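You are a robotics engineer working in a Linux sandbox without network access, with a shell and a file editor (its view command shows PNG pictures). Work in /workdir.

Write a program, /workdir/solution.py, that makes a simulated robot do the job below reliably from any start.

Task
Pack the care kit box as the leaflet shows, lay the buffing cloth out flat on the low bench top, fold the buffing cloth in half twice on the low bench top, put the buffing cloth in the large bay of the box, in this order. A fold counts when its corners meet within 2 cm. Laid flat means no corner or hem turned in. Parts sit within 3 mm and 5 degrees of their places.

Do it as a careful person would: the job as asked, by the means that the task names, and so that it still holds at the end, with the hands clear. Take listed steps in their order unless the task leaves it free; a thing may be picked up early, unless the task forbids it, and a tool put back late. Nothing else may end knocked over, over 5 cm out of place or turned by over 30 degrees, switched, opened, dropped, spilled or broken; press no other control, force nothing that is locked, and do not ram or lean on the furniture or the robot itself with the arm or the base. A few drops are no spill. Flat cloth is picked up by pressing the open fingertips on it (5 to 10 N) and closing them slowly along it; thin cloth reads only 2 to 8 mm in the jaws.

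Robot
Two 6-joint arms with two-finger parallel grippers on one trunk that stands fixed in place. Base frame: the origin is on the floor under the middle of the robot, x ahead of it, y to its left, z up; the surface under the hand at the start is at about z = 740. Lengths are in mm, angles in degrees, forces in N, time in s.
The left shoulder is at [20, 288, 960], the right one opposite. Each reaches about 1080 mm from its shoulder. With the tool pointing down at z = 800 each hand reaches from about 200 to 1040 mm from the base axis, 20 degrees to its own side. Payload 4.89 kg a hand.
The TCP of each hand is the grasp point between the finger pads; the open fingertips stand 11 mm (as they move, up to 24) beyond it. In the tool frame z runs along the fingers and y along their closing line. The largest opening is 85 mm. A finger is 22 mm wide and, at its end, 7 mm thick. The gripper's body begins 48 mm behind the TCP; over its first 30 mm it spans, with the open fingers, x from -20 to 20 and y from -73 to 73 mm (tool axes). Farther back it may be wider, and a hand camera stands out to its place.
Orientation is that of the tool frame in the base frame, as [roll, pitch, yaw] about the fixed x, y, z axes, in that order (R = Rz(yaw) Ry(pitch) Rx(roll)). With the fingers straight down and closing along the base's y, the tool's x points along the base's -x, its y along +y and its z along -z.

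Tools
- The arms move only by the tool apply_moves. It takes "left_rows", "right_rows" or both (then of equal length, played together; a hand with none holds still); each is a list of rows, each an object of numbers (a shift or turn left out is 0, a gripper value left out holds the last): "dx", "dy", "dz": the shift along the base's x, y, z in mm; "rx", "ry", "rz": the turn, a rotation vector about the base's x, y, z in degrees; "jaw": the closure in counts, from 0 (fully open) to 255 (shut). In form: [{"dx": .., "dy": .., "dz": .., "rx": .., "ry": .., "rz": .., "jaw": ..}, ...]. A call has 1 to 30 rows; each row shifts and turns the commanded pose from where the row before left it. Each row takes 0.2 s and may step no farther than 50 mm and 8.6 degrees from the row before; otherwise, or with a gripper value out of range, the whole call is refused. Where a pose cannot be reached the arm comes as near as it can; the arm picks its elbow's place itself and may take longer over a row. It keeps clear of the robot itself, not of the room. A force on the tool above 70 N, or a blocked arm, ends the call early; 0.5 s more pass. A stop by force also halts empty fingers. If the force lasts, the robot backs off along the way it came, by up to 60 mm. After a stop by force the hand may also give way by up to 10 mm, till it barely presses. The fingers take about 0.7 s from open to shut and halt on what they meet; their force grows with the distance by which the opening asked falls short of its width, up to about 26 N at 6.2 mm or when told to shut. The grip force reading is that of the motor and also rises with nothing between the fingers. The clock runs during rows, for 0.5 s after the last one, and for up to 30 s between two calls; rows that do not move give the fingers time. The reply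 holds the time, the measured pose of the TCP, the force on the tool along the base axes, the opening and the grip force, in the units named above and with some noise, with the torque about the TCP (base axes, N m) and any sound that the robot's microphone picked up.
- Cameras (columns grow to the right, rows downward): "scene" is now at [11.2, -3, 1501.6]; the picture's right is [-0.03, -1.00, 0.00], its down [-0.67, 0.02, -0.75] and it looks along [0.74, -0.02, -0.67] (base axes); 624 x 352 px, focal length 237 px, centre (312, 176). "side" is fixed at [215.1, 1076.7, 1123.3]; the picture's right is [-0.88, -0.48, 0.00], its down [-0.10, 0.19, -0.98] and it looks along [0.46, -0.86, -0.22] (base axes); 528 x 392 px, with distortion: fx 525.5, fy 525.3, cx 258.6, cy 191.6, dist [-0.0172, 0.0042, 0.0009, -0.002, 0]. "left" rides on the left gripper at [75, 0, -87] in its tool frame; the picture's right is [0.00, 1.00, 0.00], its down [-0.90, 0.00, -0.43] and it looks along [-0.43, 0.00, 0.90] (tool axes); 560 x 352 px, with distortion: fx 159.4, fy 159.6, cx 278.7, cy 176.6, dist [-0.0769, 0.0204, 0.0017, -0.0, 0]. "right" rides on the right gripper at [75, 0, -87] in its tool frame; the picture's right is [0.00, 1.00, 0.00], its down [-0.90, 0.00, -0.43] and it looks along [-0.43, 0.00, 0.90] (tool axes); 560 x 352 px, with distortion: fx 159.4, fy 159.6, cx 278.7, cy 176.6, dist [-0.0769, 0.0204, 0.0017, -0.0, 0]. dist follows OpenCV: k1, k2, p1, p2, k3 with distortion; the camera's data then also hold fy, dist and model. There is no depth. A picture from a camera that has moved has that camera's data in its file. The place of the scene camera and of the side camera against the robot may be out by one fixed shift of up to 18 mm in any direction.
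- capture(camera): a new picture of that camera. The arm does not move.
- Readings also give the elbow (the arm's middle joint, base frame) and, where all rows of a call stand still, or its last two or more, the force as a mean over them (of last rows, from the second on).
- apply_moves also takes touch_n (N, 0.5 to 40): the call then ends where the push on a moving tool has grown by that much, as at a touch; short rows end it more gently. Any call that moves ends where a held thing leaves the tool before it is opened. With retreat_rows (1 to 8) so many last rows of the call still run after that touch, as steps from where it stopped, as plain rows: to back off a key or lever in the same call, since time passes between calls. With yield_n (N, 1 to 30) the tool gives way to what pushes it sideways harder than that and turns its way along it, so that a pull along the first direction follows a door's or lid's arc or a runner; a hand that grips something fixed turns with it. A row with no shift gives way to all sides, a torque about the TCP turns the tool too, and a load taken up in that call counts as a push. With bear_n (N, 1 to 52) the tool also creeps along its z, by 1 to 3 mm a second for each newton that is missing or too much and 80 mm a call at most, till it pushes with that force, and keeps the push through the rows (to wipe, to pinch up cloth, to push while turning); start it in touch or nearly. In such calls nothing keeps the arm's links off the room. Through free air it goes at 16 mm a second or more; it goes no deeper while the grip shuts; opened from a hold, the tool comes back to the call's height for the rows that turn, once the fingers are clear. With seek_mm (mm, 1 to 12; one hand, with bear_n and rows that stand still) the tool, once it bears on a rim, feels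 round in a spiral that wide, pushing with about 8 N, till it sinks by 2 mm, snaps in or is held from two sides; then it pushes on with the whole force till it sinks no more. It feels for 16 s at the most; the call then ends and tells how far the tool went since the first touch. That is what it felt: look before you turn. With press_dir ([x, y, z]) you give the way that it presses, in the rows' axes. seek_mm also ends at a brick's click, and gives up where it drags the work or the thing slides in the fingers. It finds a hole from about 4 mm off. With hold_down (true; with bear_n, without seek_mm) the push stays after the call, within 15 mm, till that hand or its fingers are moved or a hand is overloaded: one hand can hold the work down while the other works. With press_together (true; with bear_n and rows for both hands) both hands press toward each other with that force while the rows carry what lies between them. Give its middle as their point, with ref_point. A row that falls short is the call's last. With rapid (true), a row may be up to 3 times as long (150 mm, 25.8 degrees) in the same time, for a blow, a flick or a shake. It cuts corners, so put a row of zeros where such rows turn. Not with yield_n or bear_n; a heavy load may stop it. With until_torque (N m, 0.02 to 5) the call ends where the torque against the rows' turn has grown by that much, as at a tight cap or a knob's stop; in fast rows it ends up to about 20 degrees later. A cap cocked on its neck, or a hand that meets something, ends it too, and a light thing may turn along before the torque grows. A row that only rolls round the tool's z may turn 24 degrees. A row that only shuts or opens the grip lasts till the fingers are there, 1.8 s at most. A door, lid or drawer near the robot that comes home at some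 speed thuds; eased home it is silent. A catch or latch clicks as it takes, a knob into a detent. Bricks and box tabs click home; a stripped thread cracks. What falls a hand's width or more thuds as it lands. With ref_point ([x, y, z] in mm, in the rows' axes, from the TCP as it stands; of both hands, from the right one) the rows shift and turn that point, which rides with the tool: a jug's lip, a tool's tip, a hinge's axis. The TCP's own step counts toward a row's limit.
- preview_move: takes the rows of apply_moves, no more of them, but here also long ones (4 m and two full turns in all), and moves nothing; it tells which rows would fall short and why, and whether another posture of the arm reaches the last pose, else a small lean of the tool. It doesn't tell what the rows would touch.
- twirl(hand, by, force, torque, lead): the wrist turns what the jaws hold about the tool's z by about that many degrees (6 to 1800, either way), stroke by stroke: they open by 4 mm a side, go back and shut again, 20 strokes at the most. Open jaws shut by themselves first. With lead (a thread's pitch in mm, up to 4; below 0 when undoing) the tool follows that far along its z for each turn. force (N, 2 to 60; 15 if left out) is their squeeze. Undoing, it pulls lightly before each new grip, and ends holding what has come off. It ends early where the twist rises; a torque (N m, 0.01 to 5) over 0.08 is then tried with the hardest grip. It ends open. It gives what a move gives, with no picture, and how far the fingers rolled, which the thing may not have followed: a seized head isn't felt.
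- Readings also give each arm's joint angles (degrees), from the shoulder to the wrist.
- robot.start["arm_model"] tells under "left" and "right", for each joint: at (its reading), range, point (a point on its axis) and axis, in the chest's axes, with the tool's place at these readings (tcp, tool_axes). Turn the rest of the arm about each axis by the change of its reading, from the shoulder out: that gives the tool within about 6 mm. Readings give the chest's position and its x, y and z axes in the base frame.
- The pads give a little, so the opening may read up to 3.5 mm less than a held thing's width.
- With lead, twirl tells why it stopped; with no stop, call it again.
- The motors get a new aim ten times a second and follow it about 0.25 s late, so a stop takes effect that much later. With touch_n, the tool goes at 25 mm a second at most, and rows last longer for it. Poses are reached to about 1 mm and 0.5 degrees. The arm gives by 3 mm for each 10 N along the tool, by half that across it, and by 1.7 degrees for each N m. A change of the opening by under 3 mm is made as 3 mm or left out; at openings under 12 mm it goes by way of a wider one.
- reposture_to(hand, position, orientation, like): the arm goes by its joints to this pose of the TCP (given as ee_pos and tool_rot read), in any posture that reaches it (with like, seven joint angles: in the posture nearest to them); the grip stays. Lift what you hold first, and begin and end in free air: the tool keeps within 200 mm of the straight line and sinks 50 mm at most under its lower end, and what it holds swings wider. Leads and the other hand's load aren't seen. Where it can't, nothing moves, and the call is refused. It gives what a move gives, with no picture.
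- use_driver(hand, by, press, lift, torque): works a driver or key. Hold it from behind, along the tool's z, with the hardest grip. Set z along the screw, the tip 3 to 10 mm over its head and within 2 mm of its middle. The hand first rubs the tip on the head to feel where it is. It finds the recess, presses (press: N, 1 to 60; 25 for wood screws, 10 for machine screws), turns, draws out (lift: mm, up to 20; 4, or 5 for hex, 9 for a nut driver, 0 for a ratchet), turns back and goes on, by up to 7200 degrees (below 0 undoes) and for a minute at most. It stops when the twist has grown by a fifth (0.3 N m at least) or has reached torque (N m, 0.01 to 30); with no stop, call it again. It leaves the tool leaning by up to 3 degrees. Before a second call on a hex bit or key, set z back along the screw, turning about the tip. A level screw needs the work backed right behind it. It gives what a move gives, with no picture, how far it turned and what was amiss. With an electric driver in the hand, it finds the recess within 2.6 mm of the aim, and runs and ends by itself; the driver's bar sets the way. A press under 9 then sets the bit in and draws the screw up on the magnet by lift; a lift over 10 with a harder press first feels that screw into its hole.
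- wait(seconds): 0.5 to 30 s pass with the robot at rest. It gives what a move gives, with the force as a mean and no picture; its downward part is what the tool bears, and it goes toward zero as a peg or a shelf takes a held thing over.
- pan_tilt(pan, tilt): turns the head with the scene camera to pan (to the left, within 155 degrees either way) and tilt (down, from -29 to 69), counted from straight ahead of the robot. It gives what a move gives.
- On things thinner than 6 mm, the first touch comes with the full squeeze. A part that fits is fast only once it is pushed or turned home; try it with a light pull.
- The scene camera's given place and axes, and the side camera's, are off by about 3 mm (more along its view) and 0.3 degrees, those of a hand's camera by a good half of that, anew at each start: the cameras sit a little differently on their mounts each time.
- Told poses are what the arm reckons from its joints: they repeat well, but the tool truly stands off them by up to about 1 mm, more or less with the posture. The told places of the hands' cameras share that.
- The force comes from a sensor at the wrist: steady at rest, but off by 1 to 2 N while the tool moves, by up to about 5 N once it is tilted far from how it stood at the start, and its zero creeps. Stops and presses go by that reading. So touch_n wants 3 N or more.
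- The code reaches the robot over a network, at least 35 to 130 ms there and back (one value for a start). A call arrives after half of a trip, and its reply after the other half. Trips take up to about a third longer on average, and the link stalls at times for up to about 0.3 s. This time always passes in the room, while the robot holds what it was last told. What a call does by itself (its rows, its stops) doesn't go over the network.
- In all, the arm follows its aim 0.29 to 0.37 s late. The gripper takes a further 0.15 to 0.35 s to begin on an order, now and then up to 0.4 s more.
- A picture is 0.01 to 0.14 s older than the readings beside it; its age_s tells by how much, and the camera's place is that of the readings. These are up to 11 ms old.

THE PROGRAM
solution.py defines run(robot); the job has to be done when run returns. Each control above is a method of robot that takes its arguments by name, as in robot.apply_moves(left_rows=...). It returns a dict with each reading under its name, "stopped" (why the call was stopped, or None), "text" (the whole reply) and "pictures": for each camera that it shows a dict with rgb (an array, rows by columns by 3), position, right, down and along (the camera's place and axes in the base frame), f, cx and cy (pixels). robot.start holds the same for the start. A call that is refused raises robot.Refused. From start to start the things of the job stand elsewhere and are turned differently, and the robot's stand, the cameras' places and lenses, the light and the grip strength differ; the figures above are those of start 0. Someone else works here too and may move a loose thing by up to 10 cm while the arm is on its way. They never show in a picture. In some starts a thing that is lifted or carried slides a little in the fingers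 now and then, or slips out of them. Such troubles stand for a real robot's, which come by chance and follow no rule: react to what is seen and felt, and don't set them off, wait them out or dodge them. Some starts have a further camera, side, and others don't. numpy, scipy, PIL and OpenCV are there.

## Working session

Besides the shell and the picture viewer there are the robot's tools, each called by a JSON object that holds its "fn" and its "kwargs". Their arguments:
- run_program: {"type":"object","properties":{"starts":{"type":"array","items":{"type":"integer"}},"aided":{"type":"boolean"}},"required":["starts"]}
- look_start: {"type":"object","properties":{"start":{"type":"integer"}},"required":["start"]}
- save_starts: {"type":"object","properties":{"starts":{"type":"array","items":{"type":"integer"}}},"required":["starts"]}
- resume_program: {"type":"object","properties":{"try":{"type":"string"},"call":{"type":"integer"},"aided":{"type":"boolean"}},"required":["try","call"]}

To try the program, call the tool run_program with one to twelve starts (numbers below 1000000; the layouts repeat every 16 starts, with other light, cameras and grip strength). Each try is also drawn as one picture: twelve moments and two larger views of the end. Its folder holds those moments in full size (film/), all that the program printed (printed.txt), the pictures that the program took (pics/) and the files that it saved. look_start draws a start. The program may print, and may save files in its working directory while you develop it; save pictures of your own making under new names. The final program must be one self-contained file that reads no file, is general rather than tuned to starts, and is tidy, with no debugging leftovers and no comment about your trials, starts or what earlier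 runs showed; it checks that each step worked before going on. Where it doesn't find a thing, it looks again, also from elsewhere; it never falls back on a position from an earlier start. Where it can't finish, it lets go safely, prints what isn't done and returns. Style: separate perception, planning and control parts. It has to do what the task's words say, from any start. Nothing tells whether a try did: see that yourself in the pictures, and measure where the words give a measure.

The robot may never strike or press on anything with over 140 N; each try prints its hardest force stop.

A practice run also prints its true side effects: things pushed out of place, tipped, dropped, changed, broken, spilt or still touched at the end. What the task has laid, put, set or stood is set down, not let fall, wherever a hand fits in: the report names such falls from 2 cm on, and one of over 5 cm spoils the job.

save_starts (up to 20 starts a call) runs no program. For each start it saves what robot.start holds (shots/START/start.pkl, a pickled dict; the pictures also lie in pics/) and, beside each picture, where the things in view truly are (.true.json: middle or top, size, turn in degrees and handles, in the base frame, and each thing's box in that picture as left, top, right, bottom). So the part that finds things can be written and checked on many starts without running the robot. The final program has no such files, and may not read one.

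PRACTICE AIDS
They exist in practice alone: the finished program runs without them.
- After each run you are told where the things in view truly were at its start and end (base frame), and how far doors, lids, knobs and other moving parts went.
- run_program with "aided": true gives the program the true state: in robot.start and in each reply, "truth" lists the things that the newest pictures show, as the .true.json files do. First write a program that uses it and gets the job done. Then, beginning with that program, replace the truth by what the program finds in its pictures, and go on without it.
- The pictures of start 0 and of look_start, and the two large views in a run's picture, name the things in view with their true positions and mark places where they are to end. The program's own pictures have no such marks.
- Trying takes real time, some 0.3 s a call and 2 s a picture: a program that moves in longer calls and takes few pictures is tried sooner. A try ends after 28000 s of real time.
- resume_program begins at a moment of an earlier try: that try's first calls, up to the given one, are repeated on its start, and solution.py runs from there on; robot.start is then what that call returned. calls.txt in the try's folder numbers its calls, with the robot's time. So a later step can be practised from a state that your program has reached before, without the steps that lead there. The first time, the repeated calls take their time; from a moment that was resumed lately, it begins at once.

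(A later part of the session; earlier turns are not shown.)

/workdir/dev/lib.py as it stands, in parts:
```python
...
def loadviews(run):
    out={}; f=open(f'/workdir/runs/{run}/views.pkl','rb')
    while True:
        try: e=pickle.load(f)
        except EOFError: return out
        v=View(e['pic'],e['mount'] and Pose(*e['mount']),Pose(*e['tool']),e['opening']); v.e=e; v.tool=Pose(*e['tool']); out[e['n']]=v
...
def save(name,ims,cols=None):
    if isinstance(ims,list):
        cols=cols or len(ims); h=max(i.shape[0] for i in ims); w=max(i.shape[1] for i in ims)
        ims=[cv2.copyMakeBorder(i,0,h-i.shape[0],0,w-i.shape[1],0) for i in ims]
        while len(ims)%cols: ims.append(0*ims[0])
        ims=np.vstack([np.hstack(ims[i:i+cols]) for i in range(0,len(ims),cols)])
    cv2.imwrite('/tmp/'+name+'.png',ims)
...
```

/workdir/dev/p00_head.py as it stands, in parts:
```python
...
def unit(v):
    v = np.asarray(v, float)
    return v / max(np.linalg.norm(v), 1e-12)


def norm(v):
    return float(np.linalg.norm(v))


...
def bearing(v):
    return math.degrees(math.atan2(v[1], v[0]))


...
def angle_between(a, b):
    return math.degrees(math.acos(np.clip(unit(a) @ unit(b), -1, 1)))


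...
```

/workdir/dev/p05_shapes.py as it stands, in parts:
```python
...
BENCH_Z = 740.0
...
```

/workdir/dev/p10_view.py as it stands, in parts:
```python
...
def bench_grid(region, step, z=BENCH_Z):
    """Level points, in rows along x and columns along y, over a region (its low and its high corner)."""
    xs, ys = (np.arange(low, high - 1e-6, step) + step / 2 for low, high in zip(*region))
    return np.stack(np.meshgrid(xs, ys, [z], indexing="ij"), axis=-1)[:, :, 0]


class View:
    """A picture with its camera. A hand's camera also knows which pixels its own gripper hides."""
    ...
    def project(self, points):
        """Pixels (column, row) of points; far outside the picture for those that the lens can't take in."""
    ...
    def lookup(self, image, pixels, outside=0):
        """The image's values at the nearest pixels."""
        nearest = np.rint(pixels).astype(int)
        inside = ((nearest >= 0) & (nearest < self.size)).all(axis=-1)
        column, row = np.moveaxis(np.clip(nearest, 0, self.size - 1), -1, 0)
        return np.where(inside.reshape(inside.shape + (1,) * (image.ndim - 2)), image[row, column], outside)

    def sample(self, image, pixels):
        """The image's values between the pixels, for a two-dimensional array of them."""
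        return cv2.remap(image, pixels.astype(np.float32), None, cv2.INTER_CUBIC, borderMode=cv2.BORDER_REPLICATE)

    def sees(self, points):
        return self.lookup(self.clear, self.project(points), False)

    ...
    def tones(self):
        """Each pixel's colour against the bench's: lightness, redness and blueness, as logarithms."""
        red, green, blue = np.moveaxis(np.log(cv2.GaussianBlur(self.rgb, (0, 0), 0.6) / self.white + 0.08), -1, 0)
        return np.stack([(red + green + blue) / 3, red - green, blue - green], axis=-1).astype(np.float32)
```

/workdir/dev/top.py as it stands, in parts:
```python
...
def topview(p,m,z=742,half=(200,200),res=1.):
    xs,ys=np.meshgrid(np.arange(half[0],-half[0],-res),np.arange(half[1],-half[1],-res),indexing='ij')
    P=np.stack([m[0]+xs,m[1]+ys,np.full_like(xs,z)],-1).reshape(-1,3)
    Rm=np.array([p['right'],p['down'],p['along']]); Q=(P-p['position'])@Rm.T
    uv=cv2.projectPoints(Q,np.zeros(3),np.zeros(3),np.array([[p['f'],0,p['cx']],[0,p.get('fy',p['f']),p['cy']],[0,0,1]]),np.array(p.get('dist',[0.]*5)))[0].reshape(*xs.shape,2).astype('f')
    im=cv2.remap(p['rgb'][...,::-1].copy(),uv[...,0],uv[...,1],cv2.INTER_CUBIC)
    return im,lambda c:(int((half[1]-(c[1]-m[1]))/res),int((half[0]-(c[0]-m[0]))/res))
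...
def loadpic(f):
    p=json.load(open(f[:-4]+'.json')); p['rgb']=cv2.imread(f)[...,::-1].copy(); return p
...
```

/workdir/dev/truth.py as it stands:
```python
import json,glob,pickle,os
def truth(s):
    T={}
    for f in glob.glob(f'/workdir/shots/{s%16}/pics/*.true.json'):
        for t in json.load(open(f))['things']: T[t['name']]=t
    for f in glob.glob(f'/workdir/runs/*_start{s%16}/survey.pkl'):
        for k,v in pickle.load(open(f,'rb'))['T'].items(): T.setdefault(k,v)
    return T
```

```bash
cd /workdir/dev; cat x_util.py x_cloth.py x_cloth2.py; for f in e7 e10 e11 e12 e14 e15 e16 e17; do echo "#### $f"; cat $f.py; done
```

```text
import time, pickle
T0=time.time()
def st(b,h,tag=''):
    L=b.reading; print(tag,'t',L['time_s'],h,L[h+'_ee_pos'],L[h+'_tool_rot'],'F',b.force(h),'open',L[h+'_opening'],L[h+'_finger_force'],'STOP' if L['stopped'] else '','wall %.0f'%(time.time()-T0))
def tcloth(b,tag='',cam='scene'):
    r=b.robot.capture(camera=cam)
    for t in r.get('truth') or []:
        if 'cloth' in t['name']:
            print(tag,'CLOTH',[[int(v) for v in c] for c in t['own_corners']],'top',t['top_z'],'open',t['lies_open'],{k:v for k,v in t.items() if k not in('name','box','own_corners','top_z','lies_open','corners','centre')}); return np.array(t['own_corners'])
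def shot(b,cam,name=None):
    r=b.robot.capture(camera=cam)
    if name: pickle.dump((r['pictures'][cam],r.get('truth'),b.reading),open(name+'.pkl','wb'))
    return r['pictures'][cam]
def mkbody(robot,s=0):
    if 'arm_model' not in robot.start:
        d=pickle.load(open('/workdir/shots/%d/start.pkl'%s,'rb'))
        class F: start=d
        b=Body(F); b.robot=robot; b.reading=robot.start
        if 'left_ee_pos' not in b.reading: b.wait()
        return b
    return Body(robot)
def pinch(b,h,pose,opening=30,n=2,force=6):
    # pose: tool pose with p at fingertip contact point on the table
    tip=pose.backed(22)
    b.move(h,*b.sweep(h,tip.raised(60)),jaw=opening)
    b.move(h,tip.raised(12))
    b.move(h,tip.raised(-15),touch_n=4); st(b,h,'touch')
    j0=jaw_counts(opening)
    b.send({h:[dict(jaw=int(j)) for j in np.linspace(j0,255,n+1)[1:]]+[{}]},bear_n=force,press_dir=[0,0,-1]); st(b,h,'pinch')
LOG=open('log.txt','w')
def log(*a): print(*a,file=LOG,flush=True)
_send=Body.send
def send(self,rows,**o):
    r=_send(self,rows,**o); L=self.reading
    extra=[l for l in L['text'].split('\n') if not l.startswith(('left_','right_','time_s','chest','head')) and 'joints allow' not in l]
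    log('   .',L['time_s'],{h:(L[h+'_ee_pos'],L[h+'_opening'],L[h+'_finger_force'],[round(float(v),1) for v in self.force(h)]) for h in rows},o if o else '',' | '.join(extra)[:300])
    return r
Body.send=send

Body.sweep=lambda self,h,g,start=None:[g]
def tnow(b,cam='scene'):
    return {t['name']:t for t in b.robot.capture(camera=cam).get('truth') or []}
ZB=740.
def tip_pose(p,yaw,lean=None): return tool_down(p,yaw,lean).backed(24)
def things(robot):
    T={t['name']:t for t in robot.start['truth']}
    return T
def reach_pose(b,h,p,yaw,extra=60):
    out=unit((np.array(p)-b.arms[h].base)*vec(1,1,0))
    for ln in (0,5,10,15,20,25,30,35):
        g=tip_pose(p,yaw,ln*out)
        if b.arms[h].reaches(g,g.backed(extra)): return g
def move_box(b,B,goal):
    h='left'
    ws=[Pose(vec(*p),turn(a*Z)@DOWN) for p,a in (([100,0,20],90),([-100,0,20],90),([0,131,20],0),([0,-131,20],0),([100,0,20],-90),([-100,0,20],-90),([0,131,20],180),([0,-131,20],180))]
    y0=bearing(B.R[:,0]); dy=wrap(bearing(goal.R[:,0])-y0)
    mid=vec(790,270,756)
    path=[B,Pose(mid,B.R)]+[Pose(mid,turn((y0+dy*s)*Z)) for s in (.2,.4,.6,.8,1)]+[goal]
    for w in ws:
        q=[b.arms[h].solve(P@w) for P in path]
        if all(x is not None for x in q) and np.abs(np.diff([x[5] for x in q])).max()<100: break
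    else: print('no box grip'); return
    g=B@w
    b.move(h,*b.sweep(h,g.backed(50)),jaw=35); b.move(h,g,step=20); b.set_jaw(h,0)
    b.move(h,*[P@w for P in path[1:]],step=25); b.set_jaw(h,35); b.move(h,b.pose(h).raised(100))
def cpinch(b,h,c,d,opening=40,inset=30,yaw=None,force=6):
    y=bearing(-d) if yaw is None else yaw
    p=at_height(c-inset*d,ZB+1)
    if yaw is None and abs(wrap(y))>100: y=wrap(y+180)
    g=reach_pose(b,h,p,y)
    b.move(h,*b.sweep(h,g.backed(60)),g.raised(10),jaw=opening)
    b.move(h,g.raised(-12),touch_n=4)
    b.send({h:[dict(jaw=int(j)) for j in np.linspace(jaw_counts(opening),255,7)[1:]]+[{}]},bear_n=force,press_dir=[0,0,-1]); st(b,h,'pinch')
    return y
def lean_pose(b,h,p,yaw,extra=60,lean0=0):
    out=heading(yaw); out=out*np.sign(out@(np.array(p)-b.arms[h].base))
    for ln in range(lean0,46,3):
        g=tip_pose(p,yaw,ln*out)
        if b.arms[h].reaches(g,g.raised(extra)): return g
def pinch2(b,G,opening=40,force=6):
    b.follow({h:[G[h].raised(50),G[h].raised(10)] for h in G},jaw=opening)
    for h in G:
        b.move(h,G[h].raised(-12),touch_n=4)
    for h in G:
        b.send({h:[dict(jaw=int(j)) for j in np.linspace(jaw_counts(opening),255,7)[1:]]+[{}]},bear_n=force,press_dir=[0,0,-1]); st(b,h,'pinch')
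def unpinch(b,H=HANDS,opening=40,force=3):
    for h in H:
        b.move(h,b.pose(h).raised(-25),touch_n=3)
    for h in H:
        b.send({h:[dict(jaw=int(j)) for j in np.linspace(255,jaw_counts(opening),5)[1:]]+[{}]},bear_n=force,press_dir=[0,0,-1])
    b.follow({h:[b.pose(h).raised(60)] for h in H},step=20)
def path(b,*L,**k): return b.follow({h:[l[h] for l in L] for h in L[0]},**k)
def pinch_pair(b,G,inward,opening=40,force=6):
    b.follow({h:[G[h].raised(50),G[h].raised(10)] for h in G},jaw=opening)
    for h in G: b.move(h,G[h].raised(-12),touch_n=4)
    n=6
    b.send({h:[dict(jaw=int(j),dx=inward[h][0]/n,dy=inward[h][1]/n) for j in np.linspace(jaw_counts(opening),255,n+1)[1:]]+[{}] for h in G},bear_n=force,press_dir=[0,0,-1])
    for h in G: st(b,h,'pinch')
def fold_report(c,pairs): print('GAPS',[round(norm(c[i]-c[j])) for i,j in pairs])
def close_rows(opening,shift,n=4):
    js=list(np.linspace(jaw_counts(opening),jaw_counts(12),n+1)[1:])+[255]
    w=[(opening-12)/n/opening]*n+[12/opening]
    if norm(shift)==0: return [dict(jaw=int(j)) for j in js]+[{}]
    return [dict(jaw=int(j),dx=float(shift[0]/n),dy=float(shift[1]/n)) for j in js[:-1]]+[{},{'jaw':255},{}]
def pinchN(b,G,inward,opening=40,force=6):
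    b.follow({h:b.sweep(h,G[h].raised(50))[-1:]+[G[h].raised(10)] for h in G},jaw=opening)
    for h in G: b.move(h,G[h].raised(-12),touch_n=4)
    b.send({h:close_rows(opening,inward[h]) for h in G},bear_n=force,press_dir=[0,0,-1])
    for h in G: st(b,h,'pinch')
def views(b,c,name=None):
    m=c.mean(0)
    b.follow({'left':[tool_down([600,250,950])],'right':[tool_down([m[0]+20,m[1],880])]},jaw=85); shot(b,'right',name)
    b.move('right',tool_down([m[0]-130,m[1],830],0,25*X)); shot(b,'right')
SIDE={'left':1,'right':-1}
def hem_pose(h,tip,pitch,yaw=0,side=None):
    # fingers pointing along heading(yaw), pitched down; camera outward
    z=heading(yaw)*math.cos(math.radians(pitch))-Z*math.sin(math.radians(pitch)); x=(side or SIDE[h])*heading(yaw+90)
    return Pose(np.array(tip,float),np.column_stack([x,np.cross(z,x),z])).backed(24)
#### e7
def run(robot):
    b=mkbody(robot)
    c=tcloth(b); e=unit(c[1]-c[2]); n=np.cross(e,Z); yaw=bearing(n)
    b.move('right',tool_down([800,-300,900]))
    pinch2(b,{'left':lean_pose(b,'left',c[1]-26*e-12*n,yaw),'right':lean_pose(b,'right',c[2]+26*e-12*n,yaw)})
    shot(b,'left'); shot(b,'right')
    def both(x,z,w,yc=-90): return {'left':lean_pose(b,'left',[x,yc+w,z],0,5),'right':lean_pose(b,'right',[x,yc-w,z],0,5)}
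    path(b,both(900,790,112,-130),both(790,1000,112),both(680,1060,112),step=30); tcloth(b)
    path(b,both(680,1060,140),touch_n=3,step=4); st(b,'left'); st(b,'right'); tcloth(b); shot(b,'side')
    w=(b.pose('left').p[1]-b.pose('right').p[1])/2-2; print('w',w)
    path(b,both(640,1005,w),both(905,770,w),both(925,752,w),step=20); tcloth(b)
    unpinch(b); tcloth(b)
    b.follow({'left':[tool_down([600,200,950])],'right':[tool_down([830,-110,980])]},jaw=85); shot(b,'right','flat'); b.wait()
#### e10
def run(robot):
    b=mkbody(robot)
    c=tcloth(b); e=unit(c[0]-c[3]); n=np.cross(e,Z); yaw=bearing(n)
    b.move('right',tool_down([700,-300,900]))
    P={'left':c[0]-30*e+45*n,'right':c[3]+30*e+45*n}
    G={h:tip_pose(at_height(P[h],741),0) for h in P}
    b.follow({h:[G[h].raised(50),G[h].raised(10)] for h in G},jaw=0)
    for h in G: b.move(h,G[h].raised(-12),touch_n=3)
    sh={'left':596-c[0][0],'right':596-c[3][0]}
    b.send({h:[{}]+[dict(dx=sh[h]/6)]*6+[{}] for h in G},bear_n=4,press_dir=[0,0,-1])
    b.follow({h:[b.pose(h).raised(60)] for h in G}); c=tcloth(b); shot(b,'left')
    b.follow({h:[hem_pose(h,[560,c[i][1]-SIDE[h]*18,800],45),hem_pose(h,[570,c[i][1]-SIDE[h]*18,750],15)] for h,i in (('left',0),('right',3))},jaw=45)
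    shot(b,'left'); st(b,'left'); st(b,'right'); b.wait()
#### e11
def run(robot):
    b=mkbody(robot); Body.aim=Body.pose
    c=tcloth(b)
    I={'left':(0,1),'right':(3,2)}; T={h:vec(616,c[I[h][0]][1]-SIDE[h]*18,739) for h in I}
    path(b,{h:hem_pose(h,T[h],15) for h in I},step=15)
    b.send({h:[{'jaw':255},{}] for h in I}); st(b,'left'); st(b,'right'); tcloth(b); shot(b,'left')
    m0=(T['left']+T['right'])/2; w=norm(T['left']-T['right'])/2; d=616-(c[0][0]+c[3][0])/2
    e1=unit(c[1]-c[2]); n1=np.cross(e1,Z); m1=(c[1]+c[2])/2-(d-8)*n1; m1[2]=750; L=norm(m1-m0)
    def at(s,z,p,yaw): 
        m=at_height(m0+(m1-m0)*s,z); return {h:hem_pose(h,m+SIDE[h]*w*heading(yaw+90),p,yaw) for h in I}
    y1=bearing(n1)
    path(b,at(0,755,15,0),at(.15,790,30,0),at(.42,850,55,y1/2),step=20); tcloth(b); shot(b,'side'); shot(b,'left')
    path(b,at(.6,845,70,y1),at(.9,775,85,y1),at(1,750,88,y1),step=20); tcloth(b); shot(b,'side'); shot(b,'left')
    b.send({h:[{'jaw':100},{},{}] for h in HANDS}); tcloth(b); shot(b,'left')
    b.follow({h:[b.pose(h).raised(60)] for h in HANDS},step=15); c=tcloth(b); fold_report(c,[(0,1),(2,3)])
    b.follow({'left':[tool_down([700,250,900],-45)],'right':[tool_down([c.mean(0)[0]-30,c.mean(0)[1],880])]},jaw=85); shot(b,'right','fold1'); b.wait()
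#### e12
def run(robot):
    b=mkbody(robot); Body.aim=Body.pose; h='right'
    c=tcloth(b); e=unit(c[1]-c[2]); n=np.cross(e,Z); m=(c[1]+c[2])/2-73*n; yaw=bearing(n)
    # left end leads: e -> -X
    p=at_height(m+30*e,741)
    g=tool_down(p,yaw).backed(12)
    b.move(h,g.raised(50),g.raised(10),jaw=85); b.move(h,g.raised(-12),touch_n=3); st(b,h)
    dy=wrap(180-bearing(e)); goal=vec(596+146-30,-79,0); N=14
    b.send({h:[{}]+[dict(dx=(goal[0]-p[0])/N,dy=(goal[1]-p[1])/N,rz=dy/N)]*N+[{}]},bear_n=5,press_dir=[0,0,-1]); st(b,h)
    b.move(h,b.pose(h).raised(60)); c=tcloth(b)
    b.move(h,tool_down([760,-79,900])); shot(b,h); b.wait()
    e=unit((c[0]+c[1]-c[2]-c[3])*vec(1,1,0)); s=np.cross(e,Z)   # s: toward the fold side?
    print(e,s)
    T=(c[0]+c[1])/2+70*s; d=612-T[0]; T=vec(612,T[1],739)
    b.move(h,hem_pose(h,[560,T[1],800],45),hem_pose(h,[570,T[1],750],15),jaw=45); b.wait()
    b.move(h,hem_pose(h,T,15),step=15); b.send({h:[{'jaw':255},{}]}); st(b,h); tcloth(b); shot(b,h)
    m1=(c[2]+c[3])/2+70*s+(d-4)*e; y1=bearing(-e)
    def at(s,z,p,yaw): return hem_pose(h,at_height(T+(m1-T)*s,z),p,yaw)
    b.move(h,at(0,755,15,0),at(.15,790,30,0),at(.45,860,55,y1/2),step=20); tcloth(b); shot(b,'side')
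    b.move(h,at(.6,850,70,y1),at(.9,780,85,y1),at(1,752,88,y1),step=20); tcloth(b); shot(b,'side'); shot(b,h)
    b.send({h:[{'jaw':100},{},{}]}); tcloth(b)
    b.move(h,b.pose(h).raised(60),step=15); c=tcloth(b); fold_report(c,list(itertools.combinations(range(4),2)))
    b.move(h,tool_down([c.mean(0)[0]-80,c.mean(0)[1],860]),jaw=85); shot(b,'right','fold2'); b.wait()
#### e14
def run(robot):
    b=mkbody(robot); Body.aim=Body.pose; h='right'
    c=tcloth(b); b.move('left',tool_down([600,350,950]))
    e=unit((c[0]+c[1]-c[2]-c[3])*vec(1,1,0)); s=np.cross(Z,e); off=38
    T=(c[0]+c[1])/2+off*s; d=612-T[0]; T=vec(612,T[1],739)
    b.move(h,hem_pose(h,[560,T[1],800],45),hem_pose(h,[570,T[1],750],15),jaw=45)
    b.move(h,hem_pose(h,T,15),step=15); b.send({h:[{'jaw':255},{}]}); st(b,h)
    m1=(c[2]+c[3])/2+off*s+(d+4)*e; y1=bearing(-e)
    def at(s,z,p,yaw): return hem_pose(h,at_height(T+(m1-T)*s,z),p,yaw)
    b.move(h,at(0,755,15,0),at(.15,790,30,0),at(.45,860,55,y1/2),step=20); tcloth(b)
    b.move(h,at(.6,850,70,y1),at(.9,780,85,y1),at(1,752,88,y1),step=20); tcloth(b); shot(b,h)
    b.send({h:[{'jaw':100},{},{}]})
    b.move(h,b.pose(h).raised(60),step=15); c=tcloth(b); fold_report(c,list(itertools.combinations(range(4),2)))
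    b.move(h,tool_down([c.mean(0)[0]-80,c.mean(0)[1],860]),jaw=85); shot(b,'right','fold2'); b.move(h,tool_down([600,-300,950])); b.wait()
    # turn the open side to the front
    h='left'; K=c.mean(0); p=at_height(K+73*e+73*s,741)
    g=tool_down(p,y1-90).backed(12)
    b.move(h,g.raised(80),g.raised(14),jaw=85); b.move(h,g.raised(-12),touch_n=3)
    goal=vec(596+73,0,0); N=14; dy=90-y1
    b.send({h:[{}]+[dict(dx=(goal[0]-p[0])/N,dy=(goal[1]-p[1])/N,rz=dy/N)]*N+[{}]},bear_n=5,press_dir=[0,0,-1])
    b.move(h,b.pose(h).raised(60)); c=tcloth(b); fold_report(c,list(itertools.combinations(range(4),2)))
    b.move(h,tool_down([700,0,860])); shot(b,h); b.wait()
    K=c.mean(0); T=vec(612,K[1]-45,739)
    b.move(h,hem_pose(h,[560,T[1],800],45),hem_pose(h,[570,T[1],750],15),jaw=45)
    b.move(h,hem_pose(h,T,15),step=15); b.send({h:[{'jaw':255},{}]}); st(b,h); shot(b,h)
    b.move(h,hem_pose(h,T+16*Z,15),hem_pose(h,T+vec(40,0,60),40),hem_pose(h,T+vec(110,0,190),90),step=25); tcloth(b); shot(b,'side'); shot(b,h); b.wait()
    C=vec(821,276,746); a=-17; u=heading(a); v=heading(a+90); C=C+(73-45)*v
    def on(x,z,p=90): return hem_pose(h,C+x*u+z*Z,p,a)
    b.move(h,on(-110,190),step=25)
    b.move(h,on(-95,140),on(-55,110),on(35,35),on(55,14,85),step=15); tcloth(b); shot(b,'side'); shot(b,h)
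    b.send({h:[{'jaw':150},{},{}]})
    b.move(h,b.pose(h).raised(60),step=15); c=tcloth(b); fold_report(c,list(itertools.combinations(range(4),2)))
    b.move(h,tool_down([840,276,880]),jaw=85); shot(b,h,'inbay'); b.wait()
#### e15
def run(robot):
    b=mkbody(robot); Body.aim=Body.pose; h='left'
    c=tcloth(b); P6=list(itertools.combinations(range(4),2))
    K=c.mean(0); p=at_height(K+vec(-76,-70,0),741)
    g=tool_down(p,0).backed(12)
    b.move(h,g.raised(80),g.raised(14),jaw=85); b.move(h,g.raised(-12),touch_n=3)
    goal=vec(594+72,0,0); N=10
    b.send({h:[{}]+[dict(dx=(goal[0]-p[0])/N,dy=(goal[1]-p[1])/N)]*N+[{}]},bear_n=5,press_dir=[0,0,-1])
    b.move(h,b.pose(h).raised(60)); c=tcloth(b); fold_report(c,P6)
    b.move(h,tool_down([700,0,860])); shot(b,h)
    T=vec(612,0,741)
    b.move(h,hem_pose(h,[560,T[1],800],45),hem_pose(h,[570,T[1],750],15),jaw=50); b.wait()
    b.move(h,hem_pose(h,T,15),step=15); b.send({h:[{'jaw':255},{}]}); st(b,h); shot(b,h)
    b.move(h,hem_pose(h,T+16*Z,15),hem_pose(h,T+vec(20,0,70),40),hem_pose(h,T+vec(60,0,180),60),step=25); tcloth(b); shot(b,'side'); shot(b,h); b.wait()
    C=vec(821,276,746); a=-17; u=heading(a); v=heading(a+90)
    def on(x,z,p=60): return hem_pose(h,C+x*u+z*Z,p,a)
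    b.move(h,on(70,180),step=25); tcloth(b); shot(b,'side')
    b.move(h,on(55,130),on(15,95),on(-40,35),on(-55,14,70),step=15); tcloth(b); shot(b,'side'); shot(b,h); st(b,h)
    b.send({h:[{'jaw':160},{},{}]})
    b.move(h,b.pose(h).backed(60),step=15); c=tcloth(b); fold_report(c,P6)
    b.move(h,tool_down([840,276,880]),jaw=85); shot(b,h,'inbay'); b.wait()
#### e16
def run(robot):
    b=mkbody(robot); Body.aim=Body.pose; h='left'; P6=list(itertools.combinations(range(4),2))
    C=vec(821,276,746); a=-17; u=heading(a); v=heading(a+90)
    def on(x,z,p=60): return hem_pose(h,C+x*u+z*Z,p,a)
    b.move(h,on(0,195),on(130,195),on(135,158),step=25); tcloth(b)
    b.move(h,on(94,135),on(30,108),step=15); tcloth(b); shot(b,'side'); shot(b,h)
    b.move(h,on(-10,85),on(-38,52,65),step=15); tcloth(b); shot(b,h)
    b.move(h,on(-55,14,70),step=15); tcloth(b); shot(b,'side'); shot(b,h); st(b,h)
    b.send({h:[{'jaw':160},{},{}]})
    b.move(h,b.pose(h).backed(60),step=15); c=tcloth(b); fold_report(c,P6)
    b.move(h,tool_down([840,276,880]),jaw=85); shot(b,h,'inbay'); b.wait()
#### e17
def high_pose(b,h,p,yaw):
    out=unit((np.array(p)-b.arms[h].base)*vec(1,1,0))
    for ln in range(0,70,5):
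        g=tip_pose(p,yaw,ln*out)
        if b.arms[h].reaches(g,g.shifted(15*out)): return g
def run(robot):
    Body.aim=Body.pose
    b=mkbody(robot); T=things(robot); bx=T['care kit box']; h='right'; o='left'
    B=Pose(vec(*bx['centre']),turn(bx['yaw']*Z))
    b.move(h,tool_down([650,-400,1000]))
    move_box(b,B,Pose(vec(780,350,756),turn(180*Z)))
    c=np.array(T['buffing cloth']['own_corners']); m=vec(*T['buffing cloth']['centre'])
    b.move(o,tool_down([600,300,1000]))
    d=unit(vec(0.25,1,0)); yaw=bearing(-d)+180   # cloth leaves toward the camera side
    g=lean_pose(b,h,at_height(c[2]-28*d,741),yaw) 
    if g is None or angle_between(g.R[:,2],-Z)>25:
        p=at_height(c[2]-45*d,741); g=reach_pose(b,h,p,0); b.move(h,g.raised(70),g.raised(10),jaw=0); b.move(h,g.raised(-12),touch_n=3)
        b.send({h:[{}]+[dict(dx=-15)]*8+[{}]},bear_n=4,press_dir=[0,0,-1]); b.move(h,b.pose(h).raised(80)); c=tcloth(b)
        g=lean_pose(b,h,at_height(c[2]-28*d,741),yaw)
    b.move(h,*b.sweep(h,g.raised(70)),jaw=40)
    pinchN(b,{h:g},{h:0*X})
    D=[]
    for yw in (90,0,-90,-150,90):
        # yaw 90: cloth leaves toward -y (against trailing); yaw -90: toward +y (trailing, natural)
        top=high_pose(b,h,[740,110,1135],yw)
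        b.move(h,*b.sweep(h,tip_pose([720,-130,1050],yw)),top,step=40)
        b.move(h,high_pose(b,h,[750,40,1080],yw),tip_pose([760,-270,800],yw),step=30)
        b.move(o,tool_down([830,20,1000]))
        r=robot.capture(camera=o); t=[t for t in r['truth'] if 'cloth' in t['name']][0]
        D.append(dict(yaw=yw,pic=r['pictures'][o],t=t,reading=b.reading)); log(yw,t)
        b.move(o,tool_down([600,350,1000])); b.wait()
    pickle.dump(D,open('drape.pkl','wb'))
```

```bash
cd /workdir; cat > /tmp/a.py <<'E'
exec(open('/workdir/dev/lib.py').read())
for s in range(16):
    t=[t for t in json.load(open(glob.glob(f'/workdir/shots/{s}/pics/*scene.true.json')[0])) if 'cloth' in t['name']] if True else None
    t=t[0]; print(s,[[int(v) for v in c] for c in t['own_corners']],t['top_z'])
print(t)
E
python3 /tmp/a.py 2>&1 | cut -c1-700; cat dev/top.py | head -40; ls runs/031_start3 runs/024_start0; tail -3 runs/031_start3/calls.txt | cut -c1-200
```

```text
Traceback (most recent call last):
  File "/tmp/a.py", line 3, in <module>
    t=[t for t in json.load(open(glob.glob(f'/workdir/shots/{s}/pics/*scene.true.json')[0])) if 'cloth' in t['name']] if True else None
                                                                                                           ~^^^^^^^^
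TypeError: string indices must be integers, not 'str'
import cv2,numpy as np
def topview(p,m,z=742,half=(200,200),res=1.):
    xs,ys=np.meshgrid(np.arange(half[0],-half[0],-res),np.arange(half[1],-half[1],-res),indexing='ij')
    P=np.stack([m[0]+xs,m[1]+ys,np.full_like(xs,z)],-1).reshape(-1,3)
    Rm=np.array([p['right'],p['down'],p['along']]); Q=(P-p['position'])@Rm.T
    uv=cv2.projectPoints(Q,np.zeros(3),np.zeros(3),np.array([[p['f'],0,p['cx']],[0,p.get('fy',p['f']),p['cy']],[0,0,1]]),np.array(p.get('dist',[0.]*5)))[0].reshape(*xs.shape,2).astype('f')
    im=cv2.remap(p['rgb'][...,::-1].copy(),uv[...,0],uv[...,1],cv2.INTER_CUBIC)
    return im,lambda c:(int((half[1]-(c[1]-m[1]))/res),int((half[0]-(c[0]-m[0]))/res))
def grid(ims,cols):
    ims=list(ims)
    while len(ims)%cols: ims.append(np.zeros_like(ims[0]))
    return np.vstack([np.hstack(ims[i:i+cols]) for i in range(0,len(ims),cols)])
def proj(p,P):
    P=np.asarray(P,float); Rm=np.array([p['right'],p['down'],p['along']]); Q=(P.reshape(-1,3)-p['position'])@Rm.T
    return cv2.projectPoints(Q,np.zeros(3),np.zeros(3),np.array([[p['f'],0,p['cx']],[0,p.get('fy',p['f']),p['cy']],[0,0,1]]),np.array(p.get('dist',[0.]*5)))[0].reshape(*P.shape[:-1],2).astype('f')
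def planeview(p,o,u,v,hu,hv,res):
    a,b=np.meshgrid(np.arange(-hu,hu,res)+res/2,np.arange(hv,-hv,-res)-res/2)
    uv=proj(p,np.array(o)+a[...,None]*u+b[...,None]*v)
    return cv2.remap(p['rgb'][...,::-1].copy(),uv[...,0],uv[...,1],cv2.INTER_CUBIC)
def ticks(im,hu,hv,res,step=10):
    for k in range(-int(hu//step),int(hu//step)+1):
        for j in range(-int(hv//step),int(hv//step)+1): cv2.circle(im,(int((hu+k*step)/res),int((hv+j*step)/res)),1,(255,0,0) if k*j else (0,0,255),-1)
    return im
import json
def loadpic(f):
    p=json.load(open(f[:-4]+'.json')); p['rgb']=cv2.imread(f)[...,::-1].copy(); return p
hd=lambda a:np.array([np.cos(np.radians(a)),np.sin(np.radians(a)),0])
runs/024_start0:
calls.txt
film
film.png
log.txt
pics
printed.txt
solution.py

runs/031_start3:
calls.txt
film
film.png
log.txt
pics
printed.txt
solution.py
views.pkl
239 398.5 s apply_moves
240 400.3 s apply_moves
241 401.6 s apply_moves
```

```bash
cd /workdir; cat dev/truth.py; cat > /tmp/a.py <<'E'
exec(open('/workdir/dev/lib.py').read())
for s in range(16):
    t=truth(s)['buffing cloth']; print(s,[[int(v) for v in c] for c in t['own_corners']],t['top_z'])
print(t)
ims=[]
for r in (0,1,2,3,4,5,9,13):
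    V=loadviews(f'031_start{r}'); vs=[v for v in V.values() if v.e['hand']=='right' and abs(v.camera.p[2]-1030)<15]
    v=vs[0]; G=bench_grid(((620,-400),(1100,40)),1.6,745)[::-1,::-1]
    ims.append(np.ascontiguousarray(v.sample(v.rgb,v.project(G))[...,::-1]).clip(0,255).astype('u1'))
save('heaps',ims,4)
E
python3 /tmp/a.py 2>&1 | cut -c1-700
```

```text
import json,glob,pickle,os
def truth(s):
    T={}
    for f in glob.glob(f'/workdir/shots/{s%16}/pics/*.true.json'):
        for t in json.load(open(f))['things']: T[t['name']]=t
    for f in glob.glob(f'/workdir/runs/*_start{s%16}/survey.pkl'):
        for k,v in pickle.load(open(f,'rb'))['T'].items(): T.setdefault(k,v)
    return T
0 [[710, -202, 743], [812, -231, 741], [938, -119, 741], [830, -276, 741]] 799.0
1 [[689, -256, 741], [796, -256, 741], [923, -152, 741], [819, -302, 741]] 795.0
2 [[716, -192, 741], [812, -205, 741], [925, -95, 741], [829, -255, 741]] 795.0
3 [[732, -212, 741], [841, -217, 741], [972, -114, 741], [828, -244, 773]] 804.0
4 [[738, -248, 741], [847, -235, 741], [934, -113, 746], [830, -309, 741]] 792.0
5 [[701, -221, 741], [802, -199, 741], [902, -105, 741], [800, -280, 741]] 792.0
6 [[710, -232, 741], [809, -236, 741], [927, -127, 741], [797, -251, 768]] 806.0
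7 [[697, -238, 741], [794, -238, 741], [890, -140, 741], [781, -205, 776]] 793.0
8 [[747, -271, 741], [837, -258, 741], [967, -172, 741], [824, -279, 781]] 812.0
9 [[771, -202, 745], [868, -191, 740], [1018, -101, 741], [854, -232, 778]] 821.0
10 [[735, -223, 741], [832, -228, 741], [947, -107, 741], [826, -246, 745]] 817.0
11 [[681, -264, 747], [806, -286, 741], [906, -170, 741], [812, -205, 741]] 791.0
12 [[744, -231, 741], [843, -227, 741], [950, -102, 745], [819, -267, 741]] 789.0
13 [[794, -202, 743], [893, -187, 741], [1000, -85, 741], [877, -232, 770]] 789.0
14 [[744, -181, 741], [843, -177, 741], [950, -52, 745], [819, -217, 741]] 789.0
15 [[793, -154, 741], [906, -176, 741], [1030, -59, 741], [893, -207, 741]] 789.0
{'name': 'buffing cloth', 'centre': [916.0, -147.0, 758.0], 'corners': [[1030.0, -59.0, 741.0], [789.0, -141.0, 763.0], [793.0, -154.0, 741.0], [1043.0, -171.0, 762.0]], 'top_z': 789.0, 'own_corners': [[793.0, -154.0, 741.0], [906.0, -176.0, 741.0], [1030.0, -59.0, 741.0], [893.0, -207.0, 741.0]], 'lies_open': 0.28, 'box': [177, 188, 224, 245]}
```

View /tmp/heaps.png

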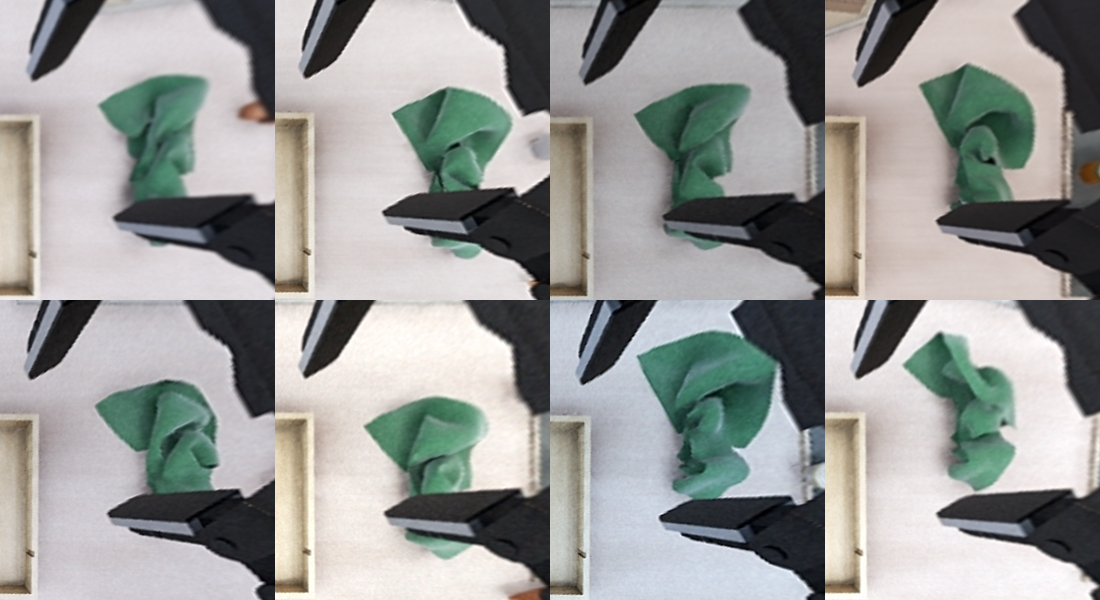

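```bash
cd /workdir; ls -d runs/02[2-4]*; ls runs/024_start*/drape.pkl runs/023_start*/drape.pkl; cat dev/v_drape.py; cat runs/024_start0/printed.txt | cut -c1-200 | head
```

```text
runs/022_start0
runs/023_start0
runs/024_start0
runs/024_start2
runs/024_start5
runs/024_start8
import sys,glob,pickle; sys.path.insert(0,'dev')
from top import *
ims=[]
for f in sorted(glob.glob(sys.argv[1])):
    D=pickle.load(open(f,'rb'))
    for d in D:
        im,px=topview(d['pic'],[780,-70],half=(210,270),res=1.5)
        for i,c in enumerate(d['t']['own_corners']): u,v=px(c); cv2.putText(im,str(i),(u-4,v+4),0,.5,(0,0,255),1)
        cv2.putText(im,f.split('/')[1]+' '+str(d['yaw']),(3,12),0,.45,(255,0,0),1); ims.append(im)
cv2.imwrite('pics/b.png',grid(ims,len(D)))
pinch t 27.6 right [931.7, -146.9, 765.1] [-179.7, 3.0, -103.9] F [-1.04  0.57  6.67] open 1.9 25.2  wall 39
Traceback (most recent call last):
  File "solution.py", line 384, in run
    b.move(h,*b.sweep(h,tip_pose([720,-130,1050],yw)),top,step=40)
    ~~~~~~^^^^^^^^^^^^^^^^^^^^^^^^^^^^^^^^^^^^^^^^^^^^^^^^^^^^^^^^
  File "solution.py", line 221, in movels: cannot access 'runs/024_start*/drape.pkl': No such file or directory
ls: cannot access 'runs/023_start*/drape.pkl': No such file or directory
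```

```bash
cd /workdir; ls runs/024_start2/pics | head -20; grep -v '^   \.' runs/024_start2/log.txt | cut -c1-330; cat > /tmp/a.py <<'E'
exec(open('/workdir/dev/lib.py').read())
from top import loadpic, topview
ims=[]
for r in ('024_start0','024_start2','024_start5','024_start8'):
    row=[]
    for f in sorted(glob.glob(f'/workdir/runs/{r}/pics/*left.png'))[1:]:
        p=loadpic(f)
        if 'position' not in p: print(p.keys()); continue
        im,px=topview(p,[780,-70],half=(200,260),res=1.6); row.append(im)
    print(r,len(row)); ims+=row
save('drape',ims,4)
E
python3 /tmp/a.py
```

```text
000_left.json
000_left.png
000_right.json
000_right.png
000_scene.json
000_scene.png
000_side.json
000_side.png
023_left.json
023_left.png
031_left.json
031_left.png
039_left.json
039_left.png
90 {'name': 'buffing cloth', 'centre': [760.0, -151.0, 761.0], 'corners': [[758.0, -12.0, 745.0], [741.0, -281.0, 794.0], [774.0, -293.0, 808.0], [819.0, -36.0, 752.0]], 'top_z': 818.0, 'own_corners': [[758.0, -12.0, 745.0], [738.0, -100.0, 743.0], [762.0, -243.0, 818.0], [714.0, -110.0, 741.0]], 'lies_open': 0.24}
0 {'name': 'buffing cloth', 'centre': [718.0, -131.0, 752.0], 'corners': [[723.0, 15.0, 744.0], [637.0, -30.0, 755.0], [726.0, -274.0, 788.0], [787.0, -271.0, 818.0]], 'top_z': 818.0, 'own_corners': [[723.0, 15.0, 744.0], [698.0, -52.0, 762.0], [787.0, -271.0, 818.0], [707.0, -47.0, 764.0]], 'lies_open': 0.31}
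-90 {'name': 'buffing cloth', 'centre': [724.0, -99.0, 758.0], 'corners': [[703.0, 86.0, 741.0], [690.0, 86.0, 744.0], [759.0, -295.0, 820.0], [759.0, -295.0, 820.0]], 'top_z': 820.0, 'own_corners': [[703.0, 86.0, 741.0], [762.0, -48.0, 746.0], [759.0, -295.0, 820.0], [776.0, -69.0, 741.0]], 'lies_open': 0.31}
024_start0 3
024_start2 3
024_start5 3
024_start8 3
```

View /tmp/drape.png

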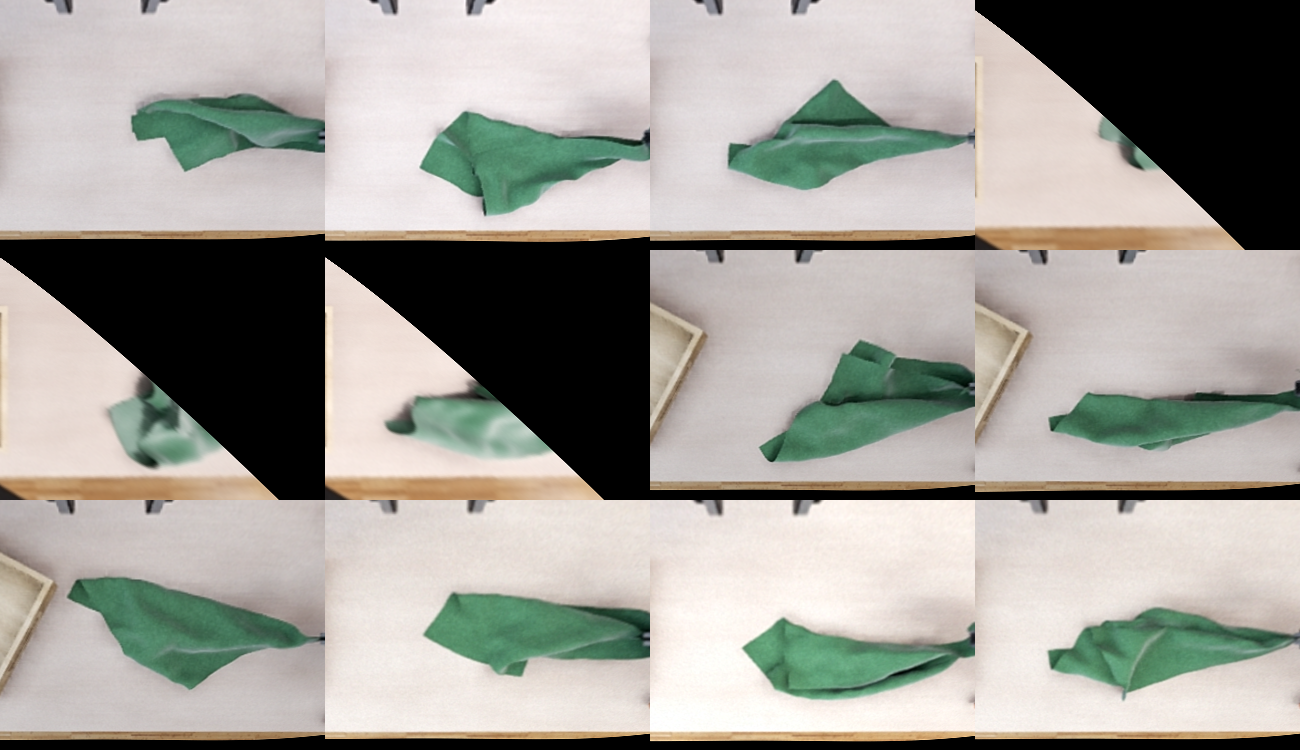

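```bash
cd /workdir/dev; cat > p16_cloth.py <<'E'


# ======================================================================================
# Perception: the cloth
# ======================================================================================
CLOTH_SIDE = 290.0
CLOTH_Z = BENCH_Z + 1.5


def greenness(view):
    return -view.tones[..., 1] - 0.5 * view.tones[..., 2]


def cloth_footprint(views, front):
    """Points of the bench that the cloth covers in all the views that show them."""
    grid = bench_grid(((front, -620), (front + 520, 260)), 6)
    seen, green = np.zeros((2, *grid.shape[:2]), int)
    for view in views:
        shown = view.sees(grid + 5 * Z)
        seen += shown
        green += shown & (view.lookup(greenness(view), view.project(grid + 5 * Z)) > 0.22)
    return grid[ndimage.binary_opening((seen > 0) & (green >= 0.7 * seen), np.ones((3, 3)))]


@dataclass
class Corner:
    p: np.ndarray
    out: np.ndarray     # along its diagonal, out of the cloth
    flaw: float         # 0 for a sharp right angle between straight edges; over 1 it hardly is a true corner


def fit_line(points):
    """A point on the line through the points, its direction from the first to the last, and how far they stray from it."""
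    middle = points.mean(axis=0)
    _, spread, axes = np.linalg.svd(points - middle, full_matrices=False)
    return middle, axes[0] * np.sign(axes[0] @ (points[-1] - points[0])), spread[1] / math.sqrt(len(points))


def crossing(first, second):
    """Where two level lines (point, direction) meet."""
    (p, d), (q, e) = first[:2], second[:2]
    return p + d * np.cross(q - p, e)[2] / np.cross(d, e)[2]


class Outline:
    """The outline of the cloth on a level, as far as all the views agree on it: points 1 mm apart, anticlockwise."""

    def __init__(self, views, region, z=CLOTH_Z):
        grid = bench_grid(region, 1.0, z)
        green = np.full(grid.shape[:2], np.inf)
        for view in views:
            pixels = view.project(grid)
            green = np.where(view.lookup(view.clear, pixels, False), np.minimum(green, view.sample(greenness(view), pixels)), green)
        covered = ndimage.binary_opening(np.isfinite(green) & (green > 0.19), np.ones((3, 3)))
        contours = cv2.findContours(covered.astype(np.uint8), cv2.RETR_EXTERNAL, cv2.CHAIN_APPROX_NONE)[0]
        contour = max(contours, key=cv2.contourArea, default=None)
        self.area = 0.0 if contour is None else cv2.contourArea(contour) + len(contour) / 2
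        self.points, self.sure = np.zeros((0, 3)), np.zeros(0, bool)
        if self.area > 400:
            cells = contour[:, 0, ::-1]
            cells = cells if cv2.contourArea(cells, oriented=True) > 0 else cells[::-1]
            points = ndimage.gaussian_filter1d(grid[tuple(cells.T)], 1.5, axis=0, mode="wrap")
            run = np.r_[0, np.cumsum(np.linalg.norm(np.diff(points, axis=0), axis=1))]
            picked = np.searchsorted(run, np.arange(0, run[-1], 1.0))
            self.points = points[picked]
            self.sure = ndimage.binary_erosion(np.isfinite(green), iterations=4)[tuple(cells[picked].T)]     # not cut off

    def __bool__(self):
        return len(self.points) > 80

    @property
    def middle(self):
        return (self.points.min(axis=0) + self.points.max(axis=0)) / 2

    def _corner_at(self, index, length):
        spans = [(index + side * np.arange(7, length)) % len(self.points) for side in (1, -1)]
        lines = [fit_line(self.points[span]) for span in spans]
        angle = bearing(lines[1][1]) - bearing(lines[0][1])
        if not (self.sure[np.concatenate(spans)].all() and 45 < angle % 360 < 135):
            return None
        tip = crossing(*lines)
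        blunt = max(norm(tip - self.points[index]) - 3, 0)
        flaw = norm([(angle % 360 - 90) / 18, lines[0][2] / 1.2, lines[1][2] / 1.2, blunt / 4])
        return Corner(tip, -unit(lines[0][1] + lines[1][1]), flaw)

    def corners(self, length=38):
        """The places where two edges, each about this long, meet at about a right angle; the truest first."""
        if not self:
            return []
        ahead, behind = (np.roll(self.points, -side * 14, axis=0) - self.points for side in (1, -1))
        sharpness = np.cross(ahead, behind)[:, 2] + (ahead * behind).sum(axis=1)
        peaks = np.flatnonzero((sharpness == ndimage.maximum_filter1d(sharpness, 25, mode="wrap")) & (sharpness > 0))
        found = [self._corner_at(index, length) for index in peaks]
        return sorted((corner for corner in found if corner), key=lambda corner: corner.flaw)

    def corner_near(self, corner, reach, length=30):
        """The corner that is this one, seen again; or None."""
        alike = [c for c in self.corners(length) if norm((c.p - corner.p)[:2]) < reach and angle_between(c.out, corner.out) < 35]
        return alike[0] if alike else None

    def sheet(self):
        """The four corners (near right, far right, far left, near left) of the four straight edges that fit the outline."""
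        box = cv2.boxPoints(cv2.minAreaRect(self.points[:, :2].astype(np.float32)))
        corners = np.c_[box, np.full(4, self.points[0, 2])]
        corners = np.array(sorted(corners, key=lambda c: (bearing(c - corners.mean(axis=0)) + 180) % 360))
        for _ in range(2):
            lines = []
            for a, b in zip(corners, np.roll(corners, -1, axis=0)):
                along, aside = (self.points - a) @ unit(b - a), np.cross(unit(b - a), self.points - a)[:, 2]
                on_it = (along > 8) & (along < norm(b - a) - 8) & (np.abs(aside) < 20)
                lines.append(fit_line(self.points[on_it]) if on_it.sum() > 30 else (a, unit(b - a)))
            corners = np.array([crossing(lines[i - 1], lines[i]) for i in range(4)])
        return corners

    def gaps(self, points):
        """How far these points are from the outline."""
        return spatial.cKDTree(self.points[:, :2]).query(np.asarray(points)[:, :2])[0]
E
cat > /tmp/a.py <<'E'
exec(open('/workdir/dev/lib.py').read())
from top import loadpic
import time
def show(V,reg,k=1.6,lab=''):
    t=time.time(); O=Outline(V,reg); C=O.corners(); dt=time.time()-t
    G=bench_grid(reg,k,CLOTH_Z)[::-1,::-1]; v=V[0]
    im=np.ascontiguousarray(v.sample(v.rgb,v.project(G))[...,::-1]).clip(0,255).astype('u1')
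    px=lambda p:(int((G[0,0,1]-p[1])/k+.5),int((G[0,0,0]-p[0])/k+.5))
    for p,s in zip(O.points[::3],O.sure[::3]): cv2.circle(im,px(p),0,(0,255,255) if s else (255,0,255))
    for c in C:
        cv2.line(im,px(c.p),px(c.p+15*c.out),(0,0,255)); cv2.putText(im,'%.1f'%c.flaw,px(c.p+22*c.out+12*Y),0,.4,(200,0,0),1)
    cv2.putText(im,'%s %.2f %.1fs'%(lab,O.area/290**2,dt),(2,12),0,.4,(0,0,0),1)
    return im
ims=[]
for r in ('024_start0','024_start5','024_start8'):
    for f in sorted(glob.glob(f'/workdir/runs/{r}/pics/*left.png'))[1:]:
        ims.append(show([View(loadpic(f))],((600,-300),(980,160))))
for r in (0,1,9):
    V=loadviews(f'031_start{r}'); vs=[v for v in V.values() if v.e['hand']=='right' and abs(v.camera.p[2]-1030)<15]
    ims.append(show(vs[:5],((680,-380),(1060,80))))
save('drape',ims,4)
E
python3 /tmp/a.py
```

```text
(no output)
```

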